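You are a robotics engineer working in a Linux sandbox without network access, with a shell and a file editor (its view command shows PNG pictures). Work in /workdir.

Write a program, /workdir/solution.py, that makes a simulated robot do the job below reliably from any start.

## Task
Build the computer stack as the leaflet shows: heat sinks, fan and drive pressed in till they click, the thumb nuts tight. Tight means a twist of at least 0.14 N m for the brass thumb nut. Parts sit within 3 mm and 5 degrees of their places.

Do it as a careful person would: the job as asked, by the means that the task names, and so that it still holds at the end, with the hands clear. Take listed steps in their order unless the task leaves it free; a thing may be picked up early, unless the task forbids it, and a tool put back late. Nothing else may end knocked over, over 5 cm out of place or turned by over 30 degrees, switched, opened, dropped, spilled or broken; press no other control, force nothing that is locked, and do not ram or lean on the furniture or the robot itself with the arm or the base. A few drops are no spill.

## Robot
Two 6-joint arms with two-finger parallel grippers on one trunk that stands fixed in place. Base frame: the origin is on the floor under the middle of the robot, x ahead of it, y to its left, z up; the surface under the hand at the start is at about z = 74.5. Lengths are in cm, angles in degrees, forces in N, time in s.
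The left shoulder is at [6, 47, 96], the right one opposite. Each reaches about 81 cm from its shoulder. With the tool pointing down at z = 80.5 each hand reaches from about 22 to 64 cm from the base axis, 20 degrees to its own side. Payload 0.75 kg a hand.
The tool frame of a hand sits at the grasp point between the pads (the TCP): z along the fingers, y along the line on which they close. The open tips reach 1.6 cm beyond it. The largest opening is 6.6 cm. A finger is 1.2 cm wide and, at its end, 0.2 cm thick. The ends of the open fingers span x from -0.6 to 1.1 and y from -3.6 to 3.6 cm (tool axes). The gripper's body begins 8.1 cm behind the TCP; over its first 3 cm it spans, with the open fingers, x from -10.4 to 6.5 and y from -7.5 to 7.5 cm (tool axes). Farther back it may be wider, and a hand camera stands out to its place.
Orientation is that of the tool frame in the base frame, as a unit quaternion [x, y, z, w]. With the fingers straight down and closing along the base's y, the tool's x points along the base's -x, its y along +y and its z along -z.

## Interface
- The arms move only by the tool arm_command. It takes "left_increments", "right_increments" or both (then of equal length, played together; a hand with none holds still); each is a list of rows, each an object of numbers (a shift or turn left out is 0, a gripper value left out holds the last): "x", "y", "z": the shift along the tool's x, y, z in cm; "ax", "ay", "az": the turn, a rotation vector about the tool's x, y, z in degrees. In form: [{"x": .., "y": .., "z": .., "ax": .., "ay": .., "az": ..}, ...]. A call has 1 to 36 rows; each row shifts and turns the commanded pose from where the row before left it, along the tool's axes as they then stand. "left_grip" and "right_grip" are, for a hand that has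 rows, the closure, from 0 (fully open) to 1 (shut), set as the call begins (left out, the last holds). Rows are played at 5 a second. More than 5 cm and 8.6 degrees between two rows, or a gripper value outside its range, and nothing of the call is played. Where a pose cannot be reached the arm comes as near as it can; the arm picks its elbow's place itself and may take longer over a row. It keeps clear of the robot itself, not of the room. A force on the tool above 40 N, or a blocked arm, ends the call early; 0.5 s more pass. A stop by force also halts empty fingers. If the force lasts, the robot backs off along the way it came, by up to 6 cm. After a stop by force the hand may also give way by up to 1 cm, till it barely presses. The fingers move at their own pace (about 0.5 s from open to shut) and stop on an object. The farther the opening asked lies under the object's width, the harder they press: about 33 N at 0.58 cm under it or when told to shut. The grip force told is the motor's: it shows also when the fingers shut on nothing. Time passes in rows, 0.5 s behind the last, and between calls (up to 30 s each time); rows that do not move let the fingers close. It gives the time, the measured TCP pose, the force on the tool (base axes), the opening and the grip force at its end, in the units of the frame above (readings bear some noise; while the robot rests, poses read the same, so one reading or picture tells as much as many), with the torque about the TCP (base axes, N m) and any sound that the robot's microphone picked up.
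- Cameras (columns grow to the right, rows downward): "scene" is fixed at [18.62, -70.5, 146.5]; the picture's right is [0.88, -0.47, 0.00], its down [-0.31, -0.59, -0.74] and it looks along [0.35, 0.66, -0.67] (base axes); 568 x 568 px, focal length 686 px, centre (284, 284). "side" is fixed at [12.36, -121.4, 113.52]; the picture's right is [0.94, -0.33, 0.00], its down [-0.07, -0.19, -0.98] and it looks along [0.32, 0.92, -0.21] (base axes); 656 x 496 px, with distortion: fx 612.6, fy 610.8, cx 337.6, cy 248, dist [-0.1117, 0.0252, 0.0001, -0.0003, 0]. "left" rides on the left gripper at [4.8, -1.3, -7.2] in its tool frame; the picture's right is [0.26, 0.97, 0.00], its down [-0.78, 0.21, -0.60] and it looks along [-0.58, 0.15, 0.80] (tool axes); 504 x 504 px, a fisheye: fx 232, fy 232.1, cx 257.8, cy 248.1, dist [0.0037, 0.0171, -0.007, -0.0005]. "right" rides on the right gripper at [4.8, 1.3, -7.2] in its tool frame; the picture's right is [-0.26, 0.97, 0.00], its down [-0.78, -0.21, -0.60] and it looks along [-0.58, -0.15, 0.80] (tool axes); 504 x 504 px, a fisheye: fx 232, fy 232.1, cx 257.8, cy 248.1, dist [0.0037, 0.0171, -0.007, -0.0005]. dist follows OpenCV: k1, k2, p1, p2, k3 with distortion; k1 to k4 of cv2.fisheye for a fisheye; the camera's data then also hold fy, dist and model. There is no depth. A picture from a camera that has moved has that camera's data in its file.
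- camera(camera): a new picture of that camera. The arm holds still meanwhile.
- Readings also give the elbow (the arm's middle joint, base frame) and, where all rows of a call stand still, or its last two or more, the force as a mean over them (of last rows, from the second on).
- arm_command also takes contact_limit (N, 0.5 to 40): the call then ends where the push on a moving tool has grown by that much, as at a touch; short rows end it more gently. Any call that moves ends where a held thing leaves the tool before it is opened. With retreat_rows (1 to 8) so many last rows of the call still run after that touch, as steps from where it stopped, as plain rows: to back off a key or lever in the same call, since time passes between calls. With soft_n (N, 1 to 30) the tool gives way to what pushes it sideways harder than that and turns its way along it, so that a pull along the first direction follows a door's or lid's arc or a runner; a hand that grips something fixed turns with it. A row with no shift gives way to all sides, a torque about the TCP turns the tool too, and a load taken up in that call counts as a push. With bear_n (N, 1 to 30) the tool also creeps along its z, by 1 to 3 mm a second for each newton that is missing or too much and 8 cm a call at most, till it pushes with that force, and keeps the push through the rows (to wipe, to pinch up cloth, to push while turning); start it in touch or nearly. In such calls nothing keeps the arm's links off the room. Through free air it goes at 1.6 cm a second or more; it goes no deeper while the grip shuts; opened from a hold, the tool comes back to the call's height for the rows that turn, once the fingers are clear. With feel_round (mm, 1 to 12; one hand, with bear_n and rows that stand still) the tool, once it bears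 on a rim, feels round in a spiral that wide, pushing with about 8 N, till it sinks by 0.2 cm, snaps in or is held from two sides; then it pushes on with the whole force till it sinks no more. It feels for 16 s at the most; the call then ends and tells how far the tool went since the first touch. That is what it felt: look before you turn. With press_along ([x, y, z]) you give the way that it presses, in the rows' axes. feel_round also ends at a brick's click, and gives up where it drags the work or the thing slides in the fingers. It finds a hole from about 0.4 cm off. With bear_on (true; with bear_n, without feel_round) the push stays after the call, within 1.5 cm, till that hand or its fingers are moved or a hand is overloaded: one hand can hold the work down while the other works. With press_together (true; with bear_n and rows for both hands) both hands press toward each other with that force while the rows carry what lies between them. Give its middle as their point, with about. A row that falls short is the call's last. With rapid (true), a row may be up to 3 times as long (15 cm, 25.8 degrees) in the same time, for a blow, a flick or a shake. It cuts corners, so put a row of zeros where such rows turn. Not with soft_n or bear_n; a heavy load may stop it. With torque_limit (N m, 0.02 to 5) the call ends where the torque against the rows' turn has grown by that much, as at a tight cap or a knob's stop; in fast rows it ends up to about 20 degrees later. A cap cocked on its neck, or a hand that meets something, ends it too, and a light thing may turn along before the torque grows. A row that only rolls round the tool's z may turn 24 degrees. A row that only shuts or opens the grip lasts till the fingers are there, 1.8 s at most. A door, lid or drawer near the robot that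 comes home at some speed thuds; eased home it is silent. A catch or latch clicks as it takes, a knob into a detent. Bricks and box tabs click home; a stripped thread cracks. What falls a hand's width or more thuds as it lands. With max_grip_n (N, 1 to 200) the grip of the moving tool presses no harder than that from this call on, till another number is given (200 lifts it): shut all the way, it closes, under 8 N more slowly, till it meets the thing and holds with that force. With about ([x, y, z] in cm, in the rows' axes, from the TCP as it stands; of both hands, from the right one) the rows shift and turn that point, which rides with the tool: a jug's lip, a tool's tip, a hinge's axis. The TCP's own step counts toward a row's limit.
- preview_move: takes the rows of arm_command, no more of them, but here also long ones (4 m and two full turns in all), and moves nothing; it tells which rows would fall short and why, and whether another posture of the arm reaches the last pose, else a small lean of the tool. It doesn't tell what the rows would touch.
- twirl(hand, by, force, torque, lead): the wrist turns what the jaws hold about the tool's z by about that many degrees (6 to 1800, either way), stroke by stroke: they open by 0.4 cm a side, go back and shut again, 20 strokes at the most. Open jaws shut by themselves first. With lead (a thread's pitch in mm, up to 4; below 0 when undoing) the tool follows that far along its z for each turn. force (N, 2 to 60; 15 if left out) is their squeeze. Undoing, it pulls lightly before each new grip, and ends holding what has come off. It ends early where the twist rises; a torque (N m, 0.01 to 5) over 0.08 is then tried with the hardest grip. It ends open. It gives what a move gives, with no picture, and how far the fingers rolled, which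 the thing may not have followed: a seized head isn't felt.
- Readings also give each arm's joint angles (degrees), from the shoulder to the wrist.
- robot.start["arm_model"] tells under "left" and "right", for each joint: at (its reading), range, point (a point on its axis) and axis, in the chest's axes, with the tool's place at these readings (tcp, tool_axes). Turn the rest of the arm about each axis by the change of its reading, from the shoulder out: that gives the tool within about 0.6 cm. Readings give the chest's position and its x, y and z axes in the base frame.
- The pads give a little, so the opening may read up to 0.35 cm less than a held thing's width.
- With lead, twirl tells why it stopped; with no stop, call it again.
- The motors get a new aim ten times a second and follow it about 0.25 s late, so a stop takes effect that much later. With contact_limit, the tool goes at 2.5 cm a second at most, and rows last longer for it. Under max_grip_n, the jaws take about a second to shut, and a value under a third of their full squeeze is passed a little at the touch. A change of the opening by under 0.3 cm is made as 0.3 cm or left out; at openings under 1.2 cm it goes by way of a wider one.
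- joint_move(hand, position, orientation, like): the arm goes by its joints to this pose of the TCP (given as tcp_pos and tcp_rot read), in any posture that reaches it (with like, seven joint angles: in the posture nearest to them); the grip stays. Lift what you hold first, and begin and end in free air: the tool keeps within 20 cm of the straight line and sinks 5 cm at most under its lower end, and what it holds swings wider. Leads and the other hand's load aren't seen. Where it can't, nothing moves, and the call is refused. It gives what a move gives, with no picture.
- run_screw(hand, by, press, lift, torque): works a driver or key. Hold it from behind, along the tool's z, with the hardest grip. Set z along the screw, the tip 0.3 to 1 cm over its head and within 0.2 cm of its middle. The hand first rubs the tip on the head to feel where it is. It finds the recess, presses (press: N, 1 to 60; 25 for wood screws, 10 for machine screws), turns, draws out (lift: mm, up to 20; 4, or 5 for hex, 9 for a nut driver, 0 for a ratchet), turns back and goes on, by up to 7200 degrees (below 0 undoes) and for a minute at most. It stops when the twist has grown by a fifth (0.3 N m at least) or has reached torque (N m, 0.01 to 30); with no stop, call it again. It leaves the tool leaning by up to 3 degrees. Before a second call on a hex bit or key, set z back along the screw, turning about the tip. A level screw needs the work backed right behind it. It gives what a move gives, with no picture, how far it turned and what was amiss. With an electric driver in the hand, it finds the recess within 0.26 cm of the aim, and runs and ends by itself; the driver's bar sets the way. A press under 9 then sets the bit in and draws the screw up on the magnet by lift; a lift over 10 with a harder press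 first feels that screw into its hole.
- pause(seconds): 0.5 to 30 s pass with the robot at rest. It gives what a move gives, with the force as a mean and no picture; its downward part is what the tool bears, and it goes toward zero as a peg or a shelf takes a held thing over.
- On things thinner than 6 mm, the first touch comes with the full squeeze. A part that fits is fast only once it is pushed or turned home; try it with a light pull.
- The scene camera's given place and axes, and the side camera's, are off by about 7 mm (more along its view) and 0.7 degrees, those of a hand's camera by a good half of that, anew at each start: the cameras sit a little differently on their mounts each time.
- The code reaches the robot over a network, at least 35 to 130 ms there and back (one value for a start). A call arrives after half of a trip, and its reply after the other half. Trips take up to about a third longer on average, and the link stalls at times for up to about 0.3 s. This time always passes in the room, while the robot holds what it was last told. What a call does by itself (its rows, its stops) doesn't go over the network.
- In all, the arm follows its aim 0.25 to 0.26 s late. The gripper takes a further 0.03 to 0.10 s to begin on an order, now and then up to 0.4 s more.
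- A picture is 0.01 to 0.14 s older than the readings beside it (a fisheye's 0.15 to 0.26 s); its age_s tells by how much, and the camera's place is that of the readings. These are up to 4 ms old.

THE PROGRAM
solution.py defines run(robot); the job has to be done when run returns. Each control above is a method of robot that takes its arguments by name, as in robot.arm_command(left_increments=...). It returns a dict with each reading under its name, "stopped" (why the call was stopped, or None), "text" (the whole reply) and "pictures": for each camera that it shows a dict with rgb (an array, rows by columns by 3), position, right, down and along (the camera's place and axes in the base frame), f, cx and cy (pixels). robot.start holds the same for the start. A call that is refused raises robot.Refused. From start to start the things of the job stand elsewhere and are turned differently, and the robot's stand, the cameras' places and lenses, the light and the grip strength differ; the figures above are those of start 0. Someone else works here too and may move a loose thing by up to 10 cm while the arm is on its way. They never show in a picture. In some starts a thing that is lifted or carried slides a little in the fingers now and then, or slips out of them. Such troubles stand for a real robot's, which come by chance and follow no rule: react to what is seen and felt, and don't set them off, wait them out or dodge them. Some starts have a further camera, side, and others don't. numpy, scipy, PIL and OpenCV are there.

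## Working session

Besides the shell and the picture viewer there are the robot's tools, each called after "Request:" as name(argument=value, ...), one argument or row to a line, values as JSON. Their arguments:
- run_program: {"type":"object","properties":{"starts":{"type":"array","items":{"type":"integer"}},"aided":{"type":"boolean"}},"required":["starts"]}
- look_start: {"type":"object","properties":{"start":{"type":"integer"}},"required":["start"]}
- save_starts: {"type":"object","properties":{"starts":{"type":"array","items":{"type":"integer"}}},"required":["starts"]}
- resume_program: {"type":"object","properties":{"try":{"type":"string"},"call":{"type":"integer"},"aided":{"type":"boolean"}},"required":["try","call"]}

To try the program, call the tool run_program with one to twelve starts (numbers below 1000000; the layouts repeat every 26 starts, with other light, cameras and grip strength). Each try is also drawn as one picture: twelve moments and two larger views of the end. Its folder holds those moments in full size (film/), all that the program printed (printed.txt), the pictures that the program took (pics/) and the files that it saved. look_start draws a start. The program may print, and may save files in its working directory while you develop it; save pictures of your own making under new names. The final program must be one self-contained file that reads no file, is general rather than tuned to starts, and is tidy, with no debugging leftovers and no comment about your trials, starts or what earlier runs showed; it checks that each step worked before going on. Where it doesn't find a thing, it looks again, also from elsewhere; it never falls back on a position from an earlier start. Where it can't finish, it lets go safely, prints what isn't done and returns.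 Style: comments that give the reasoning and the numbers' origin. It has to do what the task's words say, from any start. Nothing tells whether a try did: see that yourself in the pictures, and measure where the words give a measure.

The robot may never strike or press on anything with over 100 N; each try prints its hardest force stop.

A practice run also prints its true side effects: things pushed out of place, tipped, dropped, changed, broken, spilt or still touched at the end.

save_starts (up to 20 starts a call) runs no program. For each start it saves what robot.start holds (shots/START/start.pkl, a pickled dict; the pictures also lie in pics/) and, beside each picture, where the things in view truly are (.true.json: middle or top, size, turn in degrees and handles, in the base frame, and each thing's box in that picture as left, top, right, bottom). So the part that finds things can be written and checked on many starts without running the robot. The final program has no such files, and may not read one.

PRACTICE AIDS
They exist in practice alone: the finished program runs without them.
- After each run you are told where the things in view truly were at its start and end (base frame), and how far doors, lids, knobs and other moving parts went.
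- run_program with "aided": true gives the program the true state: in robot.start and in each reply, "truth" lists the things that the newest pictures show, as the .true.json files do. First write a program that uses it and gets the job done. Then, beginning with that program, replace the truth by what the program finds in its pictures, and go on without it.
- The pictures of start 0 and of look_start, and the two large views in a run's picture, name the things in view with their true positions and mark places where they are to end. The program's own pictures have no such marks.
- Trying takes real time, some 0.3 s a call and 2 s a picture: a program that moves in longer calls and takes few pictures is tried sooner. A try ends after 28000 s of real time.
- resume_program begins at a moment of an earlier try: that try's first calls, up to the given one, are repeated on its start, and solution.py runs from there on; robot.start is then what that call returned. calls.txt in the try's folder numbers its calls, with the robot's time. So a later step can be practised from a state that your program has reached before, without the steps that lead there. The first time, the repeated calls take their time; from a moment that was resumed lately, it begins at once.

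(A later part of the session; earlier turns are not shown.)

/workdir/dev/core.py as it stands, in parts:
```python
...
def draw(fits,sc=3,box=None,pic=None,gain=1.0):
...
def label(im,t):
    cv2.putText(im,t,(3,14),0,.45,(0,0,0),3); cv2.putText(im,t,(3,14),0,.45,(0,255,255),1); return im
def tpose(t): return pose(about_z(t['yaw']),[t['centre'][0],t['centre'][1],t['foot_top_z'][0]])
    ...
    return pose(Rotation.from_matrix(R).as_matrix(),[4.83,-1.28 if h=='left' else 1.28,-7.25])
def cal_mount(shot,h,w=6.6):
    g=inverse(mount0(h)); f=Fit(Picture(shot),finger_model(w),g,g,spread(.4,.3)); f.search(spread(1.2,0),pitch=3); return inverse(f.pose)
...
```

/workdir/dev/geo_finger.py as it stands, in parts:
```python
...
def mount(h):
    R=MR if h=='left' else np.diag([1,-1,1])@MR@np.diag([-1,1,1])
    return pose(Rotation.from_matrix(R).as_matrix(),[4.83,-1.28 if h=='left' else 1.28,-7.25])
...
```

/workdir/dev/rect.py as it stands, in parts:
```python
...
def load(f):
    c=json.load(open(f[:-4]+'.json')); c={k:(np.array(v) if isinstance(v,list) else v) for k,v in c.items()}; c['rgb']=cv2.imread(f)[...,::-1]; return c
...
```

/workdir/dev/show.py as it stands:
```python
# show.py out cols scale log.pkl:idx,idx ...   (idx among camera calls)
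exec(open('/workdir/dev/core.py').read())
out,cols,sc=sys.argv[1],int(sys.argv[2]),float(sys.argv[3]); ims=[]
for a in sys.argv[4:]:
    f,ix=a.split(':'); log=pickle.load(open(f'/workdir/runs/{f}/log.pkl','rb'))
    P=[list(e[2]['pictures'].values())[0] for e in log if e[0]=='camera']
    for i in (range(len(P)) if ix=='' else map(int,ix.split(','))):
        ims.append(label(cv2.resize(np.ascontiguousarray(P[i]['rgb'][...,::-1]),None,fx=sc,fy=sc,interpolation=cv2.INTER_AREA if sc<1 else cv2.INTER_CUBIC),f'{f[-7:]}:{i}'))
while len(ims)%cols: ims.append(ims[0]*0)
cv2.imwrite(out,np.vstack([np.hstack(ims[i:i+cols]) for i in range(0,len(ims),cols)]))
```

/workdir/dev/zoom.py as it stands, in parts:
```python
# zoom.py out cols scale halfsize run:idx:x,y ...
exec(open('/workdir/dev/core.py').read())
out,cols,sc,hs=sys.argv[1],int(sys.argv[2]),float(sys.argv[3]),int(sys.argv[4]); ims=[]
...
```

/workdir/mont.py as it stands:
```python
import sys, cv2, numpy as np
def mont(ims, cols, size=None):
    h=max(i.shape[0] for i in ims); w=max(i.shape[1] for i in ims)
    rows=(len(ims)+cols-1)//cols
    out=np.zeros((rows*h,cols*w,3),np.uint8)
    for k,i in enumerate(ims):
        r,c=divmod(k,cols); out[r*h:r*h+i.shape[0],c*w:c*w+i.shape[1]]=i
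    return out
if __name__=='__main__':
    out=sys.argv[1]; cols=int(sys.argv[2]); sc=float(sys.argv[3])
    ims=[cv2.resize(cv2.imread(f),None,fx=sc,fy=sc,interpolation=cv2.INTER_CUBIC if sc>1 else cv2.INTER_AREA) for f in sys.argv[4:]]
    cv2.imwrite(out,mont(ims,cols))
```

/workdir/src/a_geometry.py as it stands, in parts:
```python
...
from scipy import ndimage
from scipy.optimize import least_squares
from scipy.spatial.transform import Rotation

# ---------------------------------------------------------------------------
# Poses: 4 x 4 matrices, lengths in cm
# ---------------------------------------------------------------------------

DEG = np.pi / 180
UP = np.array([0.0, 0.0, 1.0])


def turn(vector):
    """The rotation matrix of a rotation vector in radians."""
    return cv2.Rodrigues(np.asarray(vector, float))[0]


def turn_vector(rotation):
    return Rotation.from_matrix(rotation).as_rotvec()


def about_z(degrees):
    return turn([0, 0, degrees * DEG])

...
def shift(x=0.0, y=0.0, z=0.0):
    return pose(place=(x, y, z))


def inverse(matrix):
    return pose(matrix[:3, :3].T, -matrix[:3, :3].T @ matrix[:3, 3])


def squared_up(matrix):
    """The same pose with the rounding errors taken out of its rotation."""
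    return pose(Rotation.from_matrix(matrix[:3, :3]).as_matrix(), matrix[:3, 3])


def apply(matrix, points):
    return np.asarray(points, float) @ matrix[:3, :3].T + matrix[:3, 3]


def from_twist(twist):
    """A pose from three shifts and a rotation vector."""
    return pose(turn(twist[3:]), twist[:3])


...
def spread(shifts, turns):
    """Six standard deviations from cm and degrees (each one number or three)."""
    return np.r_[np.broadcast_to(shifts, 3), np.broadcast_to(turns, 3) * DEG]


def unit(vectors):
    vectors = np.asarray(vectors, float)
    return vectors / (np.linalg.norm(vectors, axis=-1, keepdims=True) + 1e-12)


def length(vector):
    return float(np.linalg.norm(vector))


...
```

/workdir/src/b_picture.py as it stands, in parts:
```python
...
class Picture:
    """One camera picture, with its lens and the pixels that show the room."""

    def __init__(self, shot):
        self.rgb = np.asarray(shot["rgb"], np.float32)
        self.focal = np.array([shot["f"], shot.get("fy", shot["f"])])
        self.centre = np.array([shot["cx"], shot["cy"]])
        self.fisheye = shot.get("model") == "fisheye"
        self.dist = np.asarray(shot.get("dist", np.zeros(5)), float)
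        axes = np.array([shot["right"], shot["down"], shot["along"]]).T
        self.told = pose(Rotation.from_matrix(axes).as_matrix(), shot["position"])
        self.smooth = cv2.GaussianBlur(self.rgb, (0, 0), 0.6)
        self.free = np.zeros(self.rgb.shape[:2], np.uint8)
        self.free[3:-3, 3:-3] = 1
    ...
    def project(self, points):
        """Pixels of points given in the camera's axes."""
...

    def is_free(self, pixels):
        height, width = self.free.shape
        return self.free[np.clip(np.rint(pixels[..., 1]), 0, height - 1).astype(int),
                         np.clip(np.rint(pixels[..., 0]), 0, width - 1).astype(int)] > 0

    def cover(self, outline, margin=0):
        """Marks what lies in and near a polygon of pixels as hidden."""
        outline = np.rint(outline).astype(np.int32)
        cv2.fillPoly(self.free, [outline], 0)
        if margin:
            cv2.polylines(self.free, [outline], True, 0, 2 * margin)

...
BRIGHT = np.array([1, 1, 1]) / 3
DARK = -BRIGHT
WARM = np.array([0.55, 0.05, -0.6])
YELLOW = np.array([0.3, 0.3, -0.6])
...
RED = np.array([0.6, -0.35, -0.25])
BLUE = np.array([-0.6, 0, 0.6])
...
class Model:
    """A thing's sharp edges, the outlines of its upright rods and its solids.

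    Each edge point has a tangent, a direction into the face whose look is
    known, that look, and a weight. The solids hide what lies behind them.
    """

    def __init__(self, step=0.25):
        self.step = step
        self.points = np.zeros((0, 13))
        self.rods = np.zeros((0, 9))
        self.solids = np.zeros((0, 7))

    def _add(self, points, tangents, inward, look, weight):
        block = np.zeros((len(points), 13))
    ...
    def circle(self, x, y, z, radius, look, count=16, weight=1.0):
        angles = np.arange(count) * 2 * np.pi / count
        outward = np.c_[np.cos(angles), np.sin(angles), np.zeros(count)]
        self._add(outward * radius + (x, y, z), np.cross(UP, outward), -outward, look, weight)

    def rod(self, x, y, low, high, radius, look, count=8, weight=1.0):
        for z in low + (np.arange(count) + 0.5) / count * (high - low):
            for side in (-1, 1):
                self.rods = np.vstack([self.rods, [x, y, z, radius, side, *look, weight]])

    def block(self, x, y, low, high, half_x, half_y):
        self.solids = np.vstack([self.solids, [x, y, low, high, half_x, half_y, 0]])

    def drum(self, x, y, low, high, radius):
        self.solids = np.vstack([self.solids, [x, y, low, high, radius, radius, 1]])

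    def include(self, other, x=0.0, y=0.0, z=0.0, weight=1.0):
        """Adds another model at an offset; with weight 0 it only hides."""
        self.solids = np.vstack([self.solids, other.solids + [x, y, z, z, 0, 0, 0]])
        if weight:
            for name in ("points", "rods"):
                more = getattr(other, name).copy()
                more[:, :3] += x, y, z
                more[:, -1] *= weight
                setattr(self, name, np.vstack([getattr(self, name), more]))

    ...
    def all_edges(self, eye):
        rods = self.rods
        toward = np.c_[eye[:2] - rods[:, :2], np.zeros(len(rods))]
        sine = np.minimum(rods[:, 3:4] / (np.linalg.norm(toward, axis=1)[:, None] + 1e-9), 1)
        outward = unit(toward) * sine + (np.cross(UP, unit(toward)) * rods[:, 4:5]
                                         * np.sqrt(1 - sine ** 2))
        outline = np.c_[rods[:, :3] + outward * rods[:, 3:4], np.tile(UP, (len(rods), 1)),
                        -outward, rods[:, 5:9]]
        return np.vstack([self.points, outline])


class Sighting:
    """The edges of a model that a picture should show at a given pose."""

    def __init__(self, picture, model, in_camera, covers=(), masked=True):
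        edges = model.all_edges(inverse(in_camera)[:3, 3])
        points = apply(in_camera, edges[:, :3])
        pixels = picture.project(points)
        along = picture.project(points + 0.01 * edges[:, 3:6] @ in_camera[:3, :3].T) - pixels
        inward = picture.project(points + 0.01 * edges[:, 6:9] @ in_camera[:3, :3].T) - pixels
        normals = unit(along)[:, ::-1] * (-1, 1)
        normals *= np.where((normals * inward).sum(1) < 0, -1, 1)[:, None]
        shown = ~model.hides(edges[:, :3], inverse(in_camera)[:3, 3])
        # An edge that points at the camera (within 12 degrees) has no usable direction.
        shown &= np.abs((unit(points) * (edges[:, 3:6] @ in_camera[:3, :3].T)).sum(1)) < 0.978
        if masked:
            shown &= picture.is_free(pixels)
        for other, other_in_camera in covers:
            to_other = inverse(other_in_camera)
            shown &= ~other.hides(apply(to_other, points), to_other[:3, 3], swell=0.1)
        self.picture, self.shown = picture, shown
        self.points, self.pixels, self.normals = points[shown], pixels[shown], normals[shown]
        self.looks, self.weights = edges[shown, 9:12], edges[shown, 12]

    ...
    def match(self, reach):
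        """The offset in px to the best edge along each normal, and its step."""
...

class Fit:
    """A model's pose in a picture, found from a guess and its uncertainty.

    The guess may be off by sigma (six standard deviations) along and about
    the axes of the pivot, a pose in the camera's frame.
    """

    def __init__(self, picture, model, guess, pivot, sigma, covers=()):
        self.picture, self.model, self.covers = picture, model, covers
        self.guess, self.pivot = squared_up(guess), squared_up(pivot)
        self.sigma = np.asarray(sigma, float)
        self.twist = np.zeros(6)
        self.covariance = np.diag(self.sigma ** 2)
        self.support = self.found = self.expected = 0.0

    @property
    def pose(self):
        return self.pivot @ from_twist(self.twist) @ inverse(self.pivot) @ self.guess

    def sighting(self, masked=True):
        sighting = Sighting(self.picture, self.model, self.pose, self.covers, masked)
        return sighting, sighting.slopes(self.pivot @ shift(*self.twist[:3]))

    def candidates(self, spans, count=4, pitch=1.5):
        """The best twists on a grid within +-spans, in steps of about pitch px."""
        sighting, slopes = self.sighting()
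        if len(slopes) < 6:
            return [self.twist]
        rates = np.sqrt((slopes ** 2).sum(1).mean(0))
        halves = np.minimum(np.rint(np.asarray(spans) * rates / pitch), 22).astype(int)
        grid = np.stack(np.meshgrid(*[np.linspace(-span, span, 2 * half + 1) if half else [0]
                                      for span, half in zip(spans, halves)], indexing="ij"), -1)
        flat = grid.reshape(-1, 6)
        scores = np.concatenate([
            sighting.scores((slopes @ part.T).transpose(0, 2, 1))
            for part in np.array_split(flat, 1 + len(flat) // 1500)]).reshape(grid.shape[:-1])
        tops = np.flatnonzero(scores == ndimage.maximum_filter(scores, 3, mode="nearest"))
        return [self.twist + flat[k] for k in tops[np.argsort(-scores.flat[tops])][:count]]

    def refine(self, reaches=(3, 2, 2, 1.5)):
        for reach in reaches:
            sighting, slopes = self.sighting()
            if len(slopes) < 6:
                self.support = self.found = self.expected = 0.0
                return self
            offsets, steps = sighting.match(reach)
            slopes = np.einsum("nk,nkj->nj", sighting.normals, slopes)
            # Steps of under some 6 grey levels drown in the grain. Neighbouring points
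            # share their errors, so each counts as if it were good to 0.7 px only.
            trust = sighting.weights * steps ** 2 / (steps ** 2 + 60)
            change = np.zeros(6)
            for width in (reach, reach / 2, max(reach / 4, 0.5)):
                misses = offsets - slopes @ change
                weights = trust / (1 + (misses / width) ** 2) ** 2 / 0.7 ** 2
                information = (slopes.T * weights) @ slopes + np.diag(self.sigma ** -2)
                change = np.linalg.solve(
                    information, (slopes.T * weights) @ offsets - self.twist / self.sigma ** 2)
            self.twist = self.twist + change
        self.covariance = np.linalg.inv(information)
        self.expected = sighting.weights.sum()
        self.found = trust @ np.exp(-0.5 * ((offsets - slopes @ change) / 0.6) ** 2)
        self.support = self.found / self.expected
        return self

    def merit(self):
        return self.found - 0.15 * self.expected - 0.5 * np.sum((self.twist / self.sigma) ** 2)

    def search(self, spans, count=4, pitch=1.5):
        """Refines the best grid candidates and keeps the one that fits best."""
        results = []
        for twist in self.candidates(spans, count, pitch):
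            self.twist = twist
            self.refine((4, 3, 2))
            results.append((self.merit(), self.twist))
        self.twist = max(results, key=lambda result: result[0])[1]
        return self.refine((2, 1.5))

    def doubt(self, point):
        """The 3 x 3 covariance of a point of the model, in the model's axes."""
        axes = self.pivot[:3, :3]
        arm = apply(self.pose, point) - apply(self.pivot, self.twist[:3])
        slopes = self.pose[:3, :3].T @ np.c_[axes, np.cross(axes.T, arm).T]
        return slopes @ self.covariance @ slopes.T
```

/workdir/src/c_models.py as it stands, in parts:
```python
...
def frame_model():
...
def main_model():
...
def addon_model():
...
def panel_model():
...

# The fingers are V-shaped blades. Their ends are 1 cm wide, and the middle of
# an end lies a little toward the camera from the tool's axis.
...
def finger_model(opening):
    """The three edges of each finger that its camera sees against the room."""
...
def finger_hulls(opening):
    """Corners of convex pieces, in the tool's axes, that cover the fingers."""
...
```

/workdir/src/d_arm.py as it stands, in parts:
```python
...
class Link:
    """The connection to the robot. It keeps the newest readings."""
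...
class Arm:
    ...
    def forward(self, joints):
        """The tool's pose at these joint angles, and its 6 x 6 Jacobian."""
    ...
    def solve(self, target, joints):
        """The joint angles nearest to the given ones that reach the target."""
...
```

View /workdir/v/a.png

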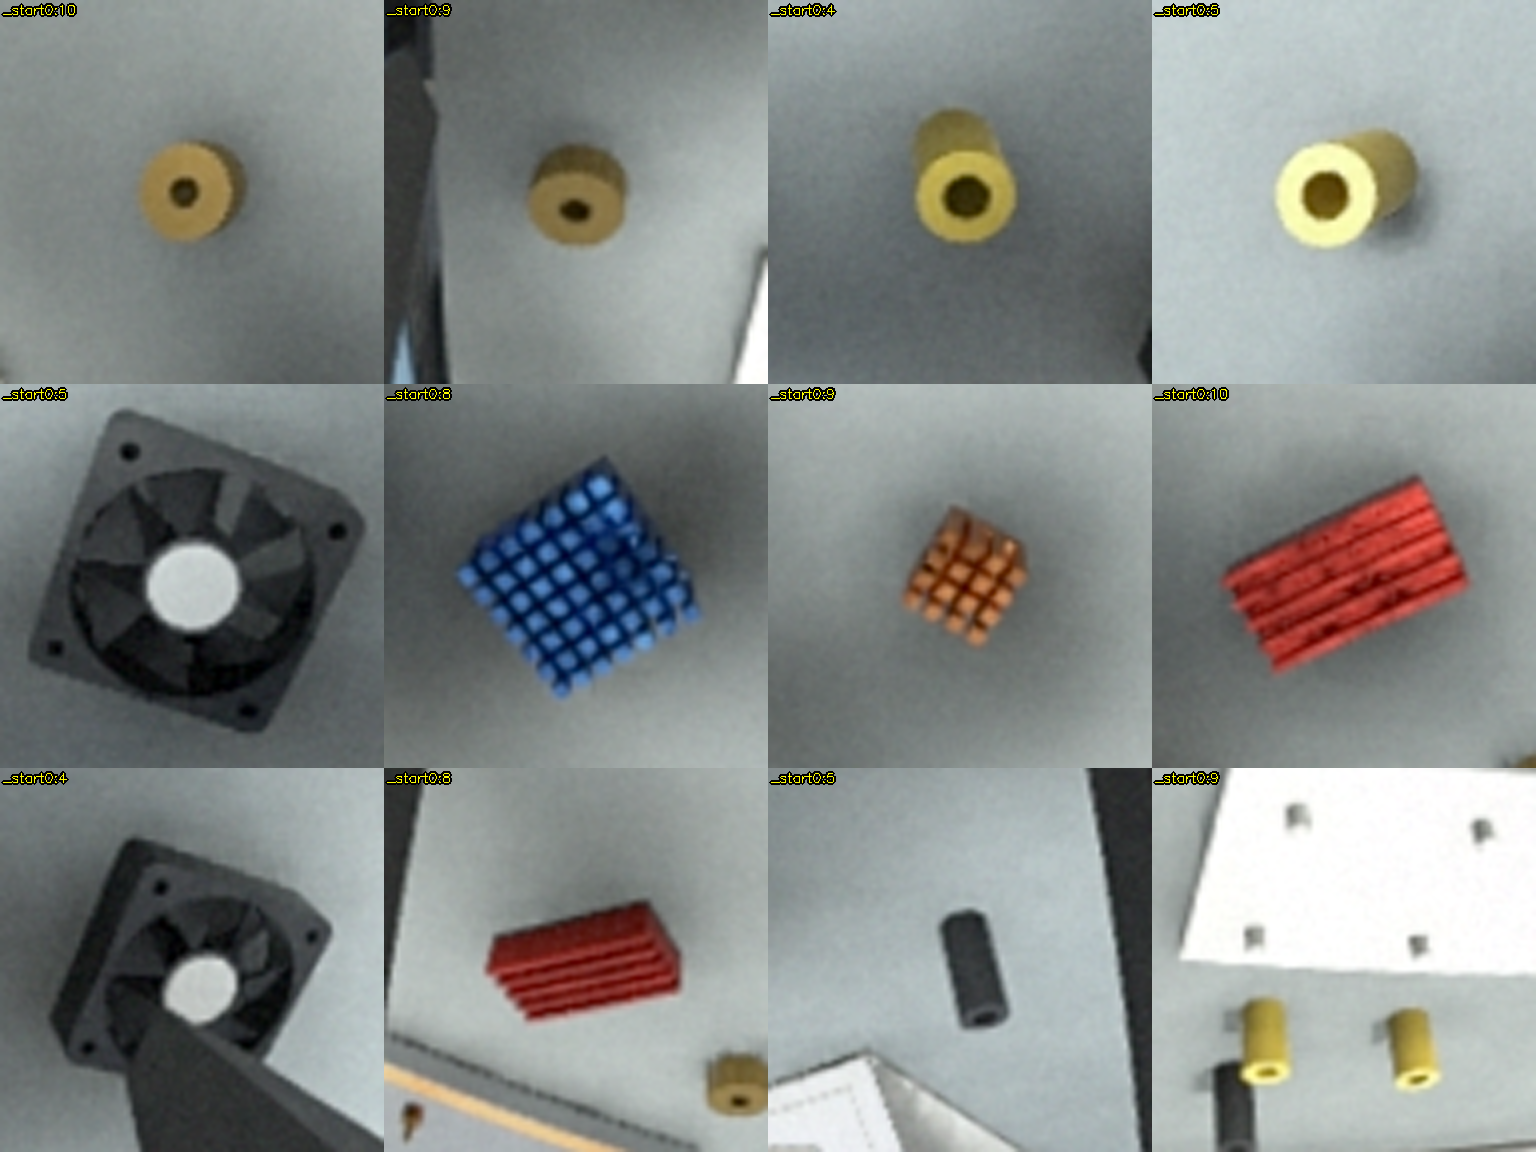

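```bash
cd /workdir; cp -r src v/src_old; python - <<'EOF'
s=open('src/b_picture.py').read()
s=s.replace('''    """A thing's sharp edges, the outlines of its upright rods and its solids.

    Each edge point has a tangent, a direction into the face whose look is
    known, that look, and a weight. The solids hide what lies behind them.
    """
''','''    """A thing's markings, its outlines and its solids, as points along edges.

    A marking's point has a tangent, a direction into the face whose look is
    known, that look, and a weight. Ridges and rods show only where they form
    the outline. The solids hide what lies behind them.
    """
''')
s=s.replace('''        self.rods = np.zeros((0, 9))
''','''        self.ridges = np.zeros((0, 16))
        self.rods = np.zeros((0, 9))
''')
s=s.replace('''    def block(self, x, y, low, high, half_x, half_y):''','''    def _ridge(self, points, normal, other_normal, look):
        block = np.ones((len(points), 16))
        block[:, 0:3], block[:, 3:6] = points, unit(np.cross(normal, other_normal))
        block[:, 6:9], block[:, 9:12], block[:, 12:15] = normal, other_normal, look
        self.ridges = np.vstack([self.ridges, block])

    def box(self, half_x, half_y, height, look, corner=0.0):
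        """A block on the origin with its outline; its upright edges may be rounded."""
        half, axes = np.array([half_x, half_y, height / 2]), np.eye(3)
        for along, first, second in ((0, 1, 2), (1, 0, 2), (2, 0, 1))[:2 if corner else 3]:
            count = max(2, round(2 * half[along] / self.step))
            run = np.linspace(-1, 1, count)[:, None] * (half[along] - corner - 0.1) * axes[along]
            for a in (axes[first], -axes[first]):
                for b in (axes[second], -axes[second]):
                    self._ridge(run + (a + b + UP) * half, a, b, look)
        self.block(0, 0, 0, height, half_x, half_y)

    def tube(self, radius, bore, height, look):
        angles = np.arange(24) * np.pi / 12
        outward = np.c_[np.cos(angles), np.sin(angles), np.zeros(24)]
        for z, normal in ((0, -UP), (height, UP)):
            self._ridge(outward * radius + z * UP, outward, normal, look)
            self.circle(0, 0, z, bore, DARK, count=14, weight=0.7)
        self.rod(0, 0, 0.1, height - 0.1, radius, look, count=round(height / self.step))
        self.drum(0, 0, 0, height, radius)

    def block(self, x, y, low, high, half_x, half_y):''')
s=s.replace('for name in ("points", "rods"):','for name in ("points", "ridges", "rods"):')
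s=s.replace('''        return np.vstack([self.points, outline])''','''        ridges, view = self.ridges, eye - self.ridges[:, :3]
        turning = (view * ridges[:, 6:9]).sum(1) * (view * ridges[:, 9:12]).sum(1) < 0
        return np.vstack([self.points, outline,
                          np.c_[ridges[:, :6], -ridges[:, 6:9] - ridges[:, 9:12],
                                ridges[:, 12:15], ridges[:, 15] * turning]])''')
s=s.replace('''    def __init__(self, picture, model, in_camera, covers=(), masked=True):''','''    def __init__(self, picture, model, in_camera, covers=()):''')
s=s.replace('''        if masked:
            shown &= picture.is_free(pixels)
''','''        shown &= picture.is_free(pixels) & (edges[:, 12] > 0)
''')
i=s.index('class Fit:')
s=s[:i]+'''class Fit:
    """A model's pose in a picture, found from a guess and its uncertainty.

    The doubt is the covariance of a twist in the model's own axes.
    """

    def __init__(self, picture, model, guess, doubt, covers=()):
        self.picture, self.model, self.covers = picture, model, covers
        self.guess, self.doubt, self.prior = squared_up(guess), doubt, np.linalg.inv(doubt)
        self.twist, self.covariance = np.zeros(6), doubt
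        self.support = self.found = self.expected = 0.0

    @property
    def pose(self):
        return self.guess @ from_twist(self.twist)

    def sighting(self):
        sighting = Sighting(self.picture, self.model, self.pose, self.covers)
        return sighting, sighting.slopes(self.guess @ shift(*self.twist[:3]))

    def candidates(self, count):
        """The best twists on a grid, some 2 px fine, over the three widest doubts."""
        sighting, slopes = self.sighting()
        if len(slopes) < 6:
            return [self.twist]
        root = np.linalg.cholesky(self.doubt)
        pixel_moves = (slopes @ root).reshape(-1, 6)
        rates, ways = np.linalg.eigh(pixel_moves.T @ pixel_moves / len(slopes))
        halves = np.minimum(np.rint(2.5 * np.sqrt(rates[3:]) / 2.0), (4, 14, 14)).astype(int)
        grid = np.stack(np.meshgrid(*[np.arange(-half, half + 1) * 2.5 / max(half, 1)
                                      for half in halves], indexing="ij"), -1)
        twists = grid.reshape(-1, 3) @ (root @ ways[:, 3:]).T
        scores = np.concatenate([
            sighting.scores((slopes @ part.T).transpose(0, 2, 1))
            for part in np.array_split(twists, 1 + len(twists) // 1000)]).reshape(grid.shape[:3])
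        tops = np.flatnonzero(scores == ndimage.maximum_filter(scores, 3, mode="nearest"))
        return twists[tops[np.argsort(-scores.flat[tops])][:count]]

    def refine(self, reaches=(3, 2, 2, 1.5)):
        for reach in reaches:
            sighting, slopes = self.sighting()
            if len(slopes) < 6:
                self.support = self.found = self.expected = 0.0
                return self
            offsets, steps = sighting.match(reach)
            slopes = np.einsum("nk,nkj->nj", sighting.normals, slopes)
            # Steps of under some 6 grey levels drown in the grain. Neighbouring points
            # share their errors, so each counts as if it were good to 0.7 px only.
            trust = sighting.weights * steps ** 2 / (steps ** 2 + 60)
            change = np.zeros(6)
            for width in (reach, reach / 2, max(reach / 4, 0.5)):
                misses = offsets - slopes @ change
                weights = trust / (1 + (misses / width) ** 2) ** 2 / 0.7 ** 2
                information = (slopes.T * weights) @ slopes + self.prior
                change = np.linalg.solve(
                    information, (slopes.T * weights) @ offsets - self.prior @ self.twist)
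            self.twist = self.twist + change
        self.covariance = np.linalg.inv(information)
        self.expected = sighting.weights.sum()
        self.found = trust @ np.exp(-0.5 * ((offsets - slopes @ change) / 0.6) ** 2)
        self.support = self.found / self.expected
        return self

    @property
    def surprise(self):
        """The squared distance from the guess, in standard deviations."""
        return self.twist @ self.prior @ self.twist

    @property
    def merit(self):
        return self.found - 0.25 * self.expected - 0.5 * self.surprise

    def search(self, count=3):
        """Refines the best grid candidates and keeps the one that fits best."""
        results = []
        for twist in self.candidates(count):
            self.twist = twist
            self.refine((4, 3, 2))
            results.append((self.merit, self.twist))
        self.twist = max(results, key=lambda result: result[0])[1]
        return self.refine((2, 1.5))
'''
open('src/b_picture.py','w').write(s)
s=open('src/a_geometry.py').read()
s=s.replace('''    """Six standard deviations from cm and degrees (each one number or three)."""
    return np.r_[np.broadcast_to(shifts, 3), np.broadcast_to(turns, 3) * DEG]''','''    """A twist's covariance from deviations in cm and degrees (each one number or three)."""
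    return np.diag(np.r_[np.broadcast_to(shifts, 3), np.broadcast_to(turns, 3) * DEG] ** 2)''')
open('src/a_geometry.py','w').write(s)
s=open('src/c_models.py').read()
s=s.replace('''# The fingers are V-shaped''','''def tube_model(radius, bore, height, look):
    model = Model(step=0.17)
    model.tube(radius, bore, height, look)
    return model


def box_model(half_x, half_y, height, look):
    model = Model(step=0.15)
    model.box(half_x, half_y, height, look)
    return model


def fan_model():
    model = Model()
    model.box(2.0, 2.0, 1.2, DARK, corner=0.25)
    model.circle(0, 0, 1.2, 0.68, BRIGHT, count=24)
    for x in (-1.6, 1.6):
        for y in (-1.6, 1.6):
            model.circle(x, y, 1.2, 0.14, DARK, count=6, weight=0.5)
    return model


# The fingers are V-shaped''')
open('src/c_models.py','w').write(s)
EOF
cat > src/e_map.py <<'EOF'
# ---------------------------------------------------------------------------
# The map: where the things are and how the arms err, in one Kalman filter
# ---------------------------------------------------------------------------

# How far the joints' readings may be off, from the shoulder to the wrist. The task gives
# 2 to 6 degrees at the fingertips; fits show that the two rolling joints bring most of it.
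OFFSET_DOUBT = np.array([1.5, 0.4, 0.4, 3.0, 0.8, 3.0]) * DEG


class View:
    """A picture from a hand's camera, with the fingers marked as hiding the room."""

    def __init__(self, arm, shot):
        self.arm, self.read_joints = arm, arm.joints - arm.offsets
        self.picture = picture = Picture(shot)
        to_camera, shares = inverse(arm.mount), np.linspace(0, 1, 5)[:, None]
        for hull in finger_hulls(arm.opening):
            points = hull[:, None, None] + (hull[None, :, None] - hull[:, None, None]) * shares
            pixels = picture.project(apply(to_camera, points.reshape(-1, 3)))
            picture.cover(cv2.convexHull(pixels.astype(np.float32))[:, 0], margin=2)
        # The gripper's body fills the picture from 72 degrees off the fingers' direction.
        picture.free[picture.all_rays() @ arm.mount[2, :3] < 0.3] = 0

    @property
    def camera(self):
        return self.arm.forward(self.read_joints + self.arm.offsets)[0] @ self.arm.mount

    def pixels(self, points):
        return self.picture.project(apply(inverse(self.camera), points))

    def on_level(self, pixels, height):
        """Where the pixels' rays meet a level above the table."""
        camera = self.camera
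        rays = self.picture.rays(pixels) @ camera[:3, :3].T
        reach = (TABLE + height - camera[2, 3]) / np.minimum(rays[..., 2], -1e-3)
        return camera[:3, 3] + rays * reach[..., None]


class Thing:
    """The frame or a loose part, with its true pose in the base frame."""

    def __init__(self, kind, where):
        self.kind, self.pose, self.model = kind, where, kind.model

    @property
    def middle(self):
        return apply(self.pose, self.kind.size[2] / 2 * UP)


class Map:
    """Twelve unknowns for each arm (joint offsets, camera mount) and six for each thing."""

    def __init__(self, arms):
        self.arms, self.things = list(arms), []
        # The fingers fix the camera's mount to 0.2 mm at their tips, but less well its turn.
        own = block_diag(np.diag(OFFSET_DOUBT ** 2), spread(0.02, 0.25))
        self.covariance = block_diag(*[own] * len(self.arms))

    def _slot(self, thing):
        first = 12 * len(self.arms) + 6 * self.things.index(thing)
        return slice(first, first + 6)

    def add(self, thing, doubt):
        self.things.append(thing)
        self.covariance = block_diag(self.covariance, doubt)
        return thing

    def remove(self, thing):
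        slot = self._slot(thing)
        self.covariance = np.delete(np.delete(self.covariance, slot, 0), slot, 1)
        self.things.remove(thing)

    def loosen(self, thing, doubt):
        slot = self._slot(thing)
        self.covariance[slot, slot] += doubt

    def _slopes(self, view, thing):
        """How the thing's twist, as the camera sees it, depends on the unknowns."""
        tool, jacobian = view.arm.forward(view.read_joints + view.arm.offsets)
        causes = np.c_[jacobian, block_diag(tool[:3, :3], tool[:3, :3])]
        causes[:3] += np.cross(causes[3:].T, thing.pose[:3, 3] - tool[:3, 3]).T
        slopes = np.zeros((6, len(self.covariance)))
        first = 12 * self.arms.index(view.arm)
        slopes[:, first:first + 12] = -block_diag(*[thing.pose[:3, :3].T] * 2) @ causes
        slopes[:, self._slot(thing)] = np.eye(6)
        return slopes

    def fit(self, view, thing, covers=(), count=3):
        """Searches the picture for the thing as widely as the map doubts its pose."""
        slopes, to_camera = self._slopes(view, thing), inverse(view.camera)
        # The calibrated arm still errs by 0.3 mm and 0.1 degrees from picture to picture.
        scatter = 0.03 + 0.1 * DEG * max(length(apply(to_camera, thing.middle)) - 10, 0)
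        doubt = slopes @ self.covariance @ slopes.T + spread(scatter, 0.12)
        covers = [(model, to_camera @ where) for model, where in covers]
        return Fit(view.picture, thing.model, to_camera @ thing.pose, doubt, covers).search(count)

    def accept(self, view, thing, fit):
        """Takes what the fit has learnt into all the unknowns."""
        gain = self.covariance @ self._slopes(view, thing).T @ fit.prior
        change = gain @ fit.twist
        self.covariance -= gain @ (fit.doubt - fit.covariance) @ gain.T
        self.covariance = (self.covariance + self.covariance.T) / 2
        for arm, part in zip(self.arms, change[:12 * len(self.arms)].reshape(-1, 12)):
            arm.offsets = arm.offsets + part[:6]
            arm.mount = squared_up(from_twist(part[6:]) @ arm.mount)
        for each in self.things:
            each.pose = squared_up(each.pose @ from_twist(change[self._slot(each)]))
EOF
python - <<'EOF'
s=open('/workdir/src/a_geometry.py').read()
s=s.replace("from scipy.optimize import least_squares\n","from scipy.linalg import block_diag\n")
open('/workdir/src/a_geometry.py','w').write(s)
s=open('/workdir/src/b_picture.py').read()
s=s.replace('''    def is_free(self''','''    def all_rays(self):
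        lens = (*self.focal, *self.centre)
        if lens not in self.rays_of_lens:
            self.rays_of_lens[lens] = self.rays(np.indices(self.free.shape)[::-1].T.swapaxes(0, 1))
        return self.rays_of_lens[lens]

    def is_free(self''')
s=s.replace('''that show the room."""

''','''that show the room."""

    rays_of_lens = {}

''')
open('/workdir/src/b_picture.py','w').write(s)
s=open('/workdir/dev/core.py').read()
s=s[:s.index('def cal_mount')]+'''
from scipy.optimize import least_squares
class Replay:
    """stands in for the robot: steps through a log"""
    def __init__(s,run):
        s.log=pickle.load(open(f'/workdir/runs/{run}/log.pkl','rb')); s.start=s.log[0][2]
        s.link=Link(s); s.arms={h:Arm(s.link,h) for h in('left','right')}
        for h,a in s.arms.items():
            f=Fit(Picture(s.start['pictures'][h]),finger_model(6.6),inverse(a.mount),spread(.45,.3)).search(); a.mount=inverse(f.pose); a.finger_support=f.support
        s.views=[]
        for e in s.log:
            if e[0]!='camera': s.link.readings=e[2]
            for h,p in e[2].get('pictures',{}).items():
                if h in s.arms and e[0] in('camera','start'):
                    v=View(s.arms[h],p); v.truth=e[2].get('truth'); v.opening=s.arms[h].opening; s.views.append(v)
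        s.truth={(t['name'],tuple(t['centre'])):t for e in s.log for t in e[2].get('truth',[])}.values()
def grid(ims,cols,out='/workdir/v/a.png'):
    H=max(i.shape[0] for i in ims);W=max(i.shape[1] for i in ims)
    ims=[np.pad(i,((0,H-i.shape[0]),(0,W-i.shape[1]),(0,0))) for i in ims]
    while len(ims)%cols: ims.append(ims[0]*0)
    cv2.imwrite(out,np.vstack([np.hstack(ims[i:i+cols]) for i in range(0,len(ims),cols)]))
'''
open('/workdir/dev/core.py','w').write(s)
EOF
cat > dev/t1.py <<'EOF'
exec(open('/workdir/dev/core.py').read())
class K: 
    def __init__(s,m,size): s.model=m; s.size=size
KK={'stack frame':K(frame_model(),(15,8.4,7.4)),'add-on board':K(addon_model(),(12.8,5.9,1)),'vented top panel':K(panel_model(),(12.8,5.9,.3)),'main board':K(main_model(),(8.8,5.8,1.7)),
'long spacer':K(tube_model(.7,.32,3,DARK),(1.4,1.4,3)),'short spacer':K(tube_model(.7,.32,2.2,YELLOW),(1.4,1.4,2.2)),'large heat sink':K(box_model(1.3,1.3,1.6,BLUE),(2.6,2.6,1.6)),
'small heat sink':K(box_model(.7,.7,1.4,WARM),(1.4,1.4,1.4)),'small fan':K(fan_model(),(4,4,1.2)),'finned drive':K(box_model(1.1,2.1,1.2,RED),(2.2,4.2,1.2))}
if __name__=='__main__':
  ims=[]
  for run in sys.argv[1:]:
    r=Replay(run); M=Map(r.arms.values()); print(run,[round(a.finger_support,2) for a in r.arms.values()])
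    TT=[(M.add(Thing(KK[t['name']],tpose(t)),spread([.3,.3,.03],[.2,.2,3])),t) for t in r.truth if t['tilt']==0]
    TT.sort(key=lambda p:-p[0].kind.size[0])
    t0=time.time(); n=0; best={}
    for v in r.views:
        for th,t in TT:
            d=length(v.camera[:3,3]-th.middle)
            if d>42 or not v.picture.is_free(v.pixels(th.middle)): continue
            f=M.fit(v,th); n+=1
            if f.support>.5 and f.found>20: M.accept(v,th,f)
            if d<best.get(t['name'],(99,))[0]: best[t['name']]=(d,f)
    print('fits',n,'%.1fs'%(time.time()-t0),[a.offsets/DEG for a in r.arms.values()])
    print(np.array([(th.pose[:3,3]-tpose(t)[:3,3]) for th,t in TT]).T)
    for k,(d,f) in best.items():
        if KK[k].size[0]<5: ims.append(label(draw([f],250,gain=1.3),'%s %.0f %.2f'%(k[:9],d,f.support)))
  grid(ims,6)
EOF
export OMP_NUM_THREADS=1; python dev/t1.py 012_start0 012_start7 012_start19 012_start14
```

```text
012_start0 [np.float64(0.96), np.float64(0.97)]
fits 71 2.7s [array([ 1.35,  0.32, -0.6 , -4.05, -0.01,  1.32]), array([ 0.69,  0.04,  0.02, -1.05, -1.47, -0.73])]
[[ 0.19  0.19  0.11  0.17  0.17  0.17  0.32  0.22  0.24  0.21  0.2   0.23  0.28  0.33  0.25  0.32]
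 [ 0.2   0.18  0.11  0.15  0.2   0.04  0.24  0.1   0.01  0.13  0.11  0.07  0.15  0.12  0.2   0.12]
 [-0.01  0.06  0.03  0.01 -0.02 -0.01 -0.03  0.   -0.    0.   -0.02  0.   -0.01  0.   -0.01 -0.  ]]
012_start7 [np.float64(0.95), np.float64(0.96)]
fits 82 2.3s [array([-0.68, -0.17, -0.  ,  1.68, -0.03,  2.94]), array([ 0.5 , -0.19, -0.07, -1.89, -1.55, -2.75])]
[[ 0.12  0.    0.01  0.16  0.1   0.24  0.16  0.14  0.17  0.41  0.27  0.19  0.25  0.16  0.15]
 [-0.02  0.01 -0.01  0.01 -0.07  0.09 -0.02 -0.15 -0.23 -0.24 -0.19 -0.05 -0.23 -0.07 -0.04]
 [ 0.01  0.04  0.01  0.   -0.   -0.01 -0.01 -0.02 -0.03 -0.    0.01  0.   -0.01 -0.01 -0.  ]]
012_start19 [np.float64(0.97), np.float64(0.86)]
fits 71 2.8s [array([-0.46, -0.22,  0.17,  0.17,  2.23, -2.38]), array([-1.2 , -0.62,  0.49,  3.24,  0.83, -1.33])]
[[-0.48 -0.71 -0.77 -0.54 -0.61  0.   -0.13 -0.23 -0.24 -0.04 -0.41 -0.28 -0.43 -0.24]
 [ 0.13  0.14  0.15  0.3  -0.01  0.    0.12  0.04  0.01  0.1   0.28  0.04  0.28 -0.03]
 [-0.01  0.02  0.05 -0.04 -0.01  0.   -0.    0.   -0.01 -0.   -0.   -0.   -0.01  0.  ]]
012_start14 [np.float64(0.94), np.float64(0.94)]
fits 70 2.6s [array([-1.27, -0.32,  0.09,  3.67, -0.92,  1.11]), array([-1.17, -0.37,  0.38,  3.41, -1.19, -1.3 ])]
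[[ 0.42  0.14  0.32  0.36  0.31  0.41  0.42  0.39  0.43  0.3   0.53  0.39  0.31  0.21  0.26]
 [-0.   -0.18 -0.13 -0.03 -0.03 -0.22 -0.03  0.02  0.03 -0.    0.    0.06 -0.12 -0.13 -0.04]
 [-0.    0.01  0.03 -0.02 -0.01  0.01  0.01 -0.01  0.01 -0.01  0.02 -0.05 -0.01 -0.   -0.01]]
```

View /workdir/v/a.png

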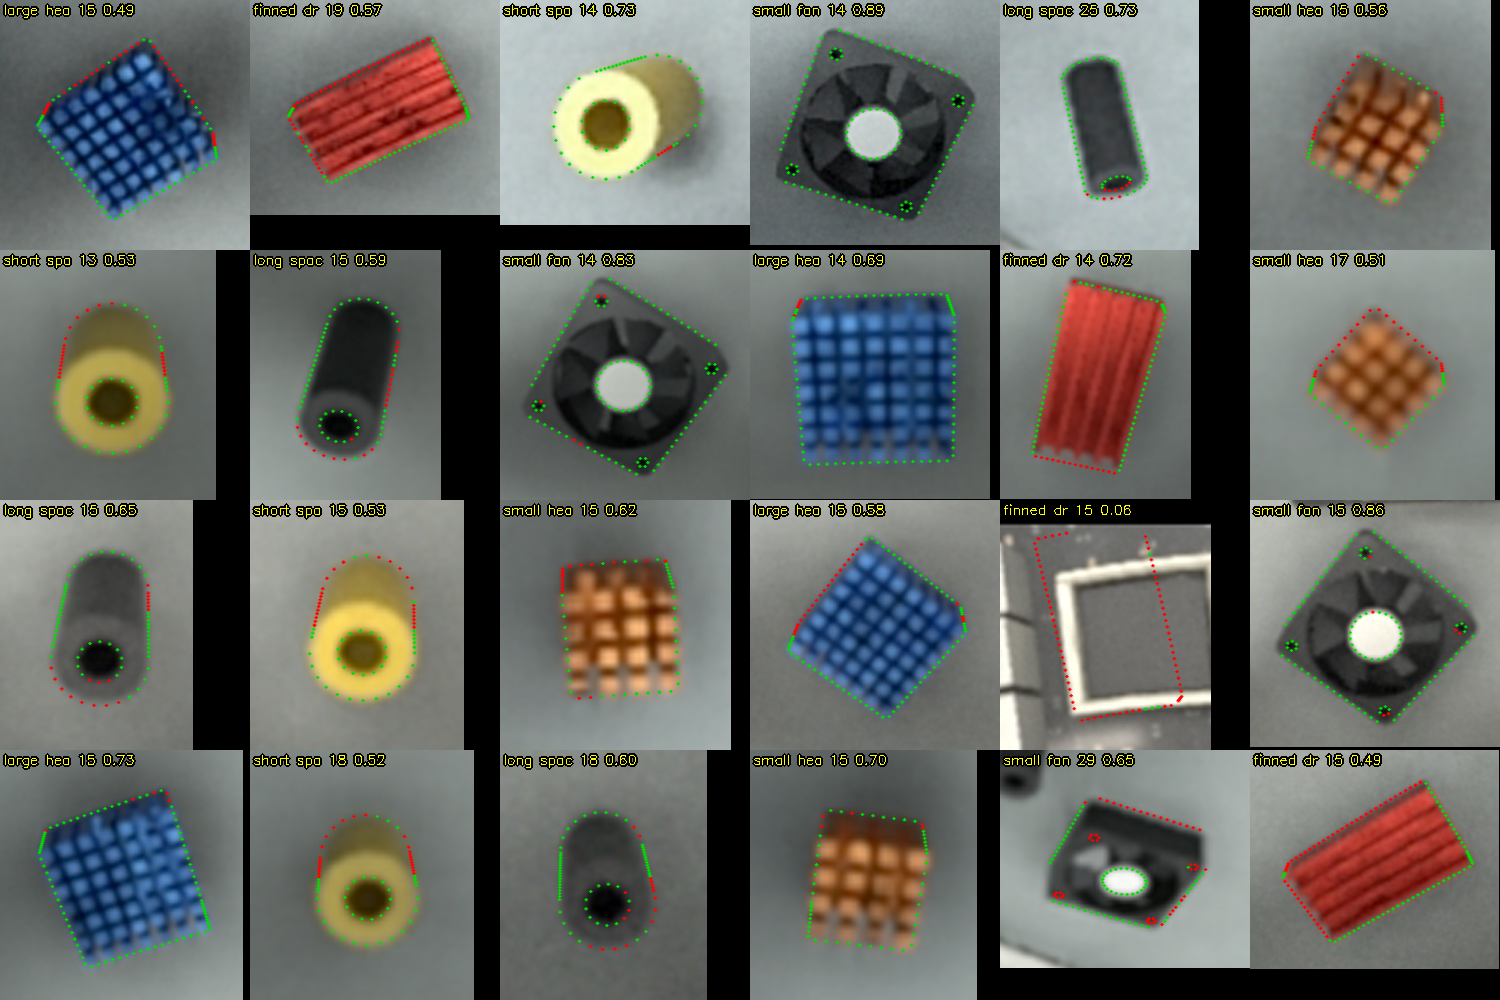

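```bash
cd /workdir; python dev/show.py v/a.png 4 0.75 012_start1:0,1 012_start7:0,2 012_start14:0,1 012_start19:0,1 012_start22:0,2 012_start46:0,1 012_start70:0,1 012_start14:8 012_start22:8
```

```text
(no output)
```

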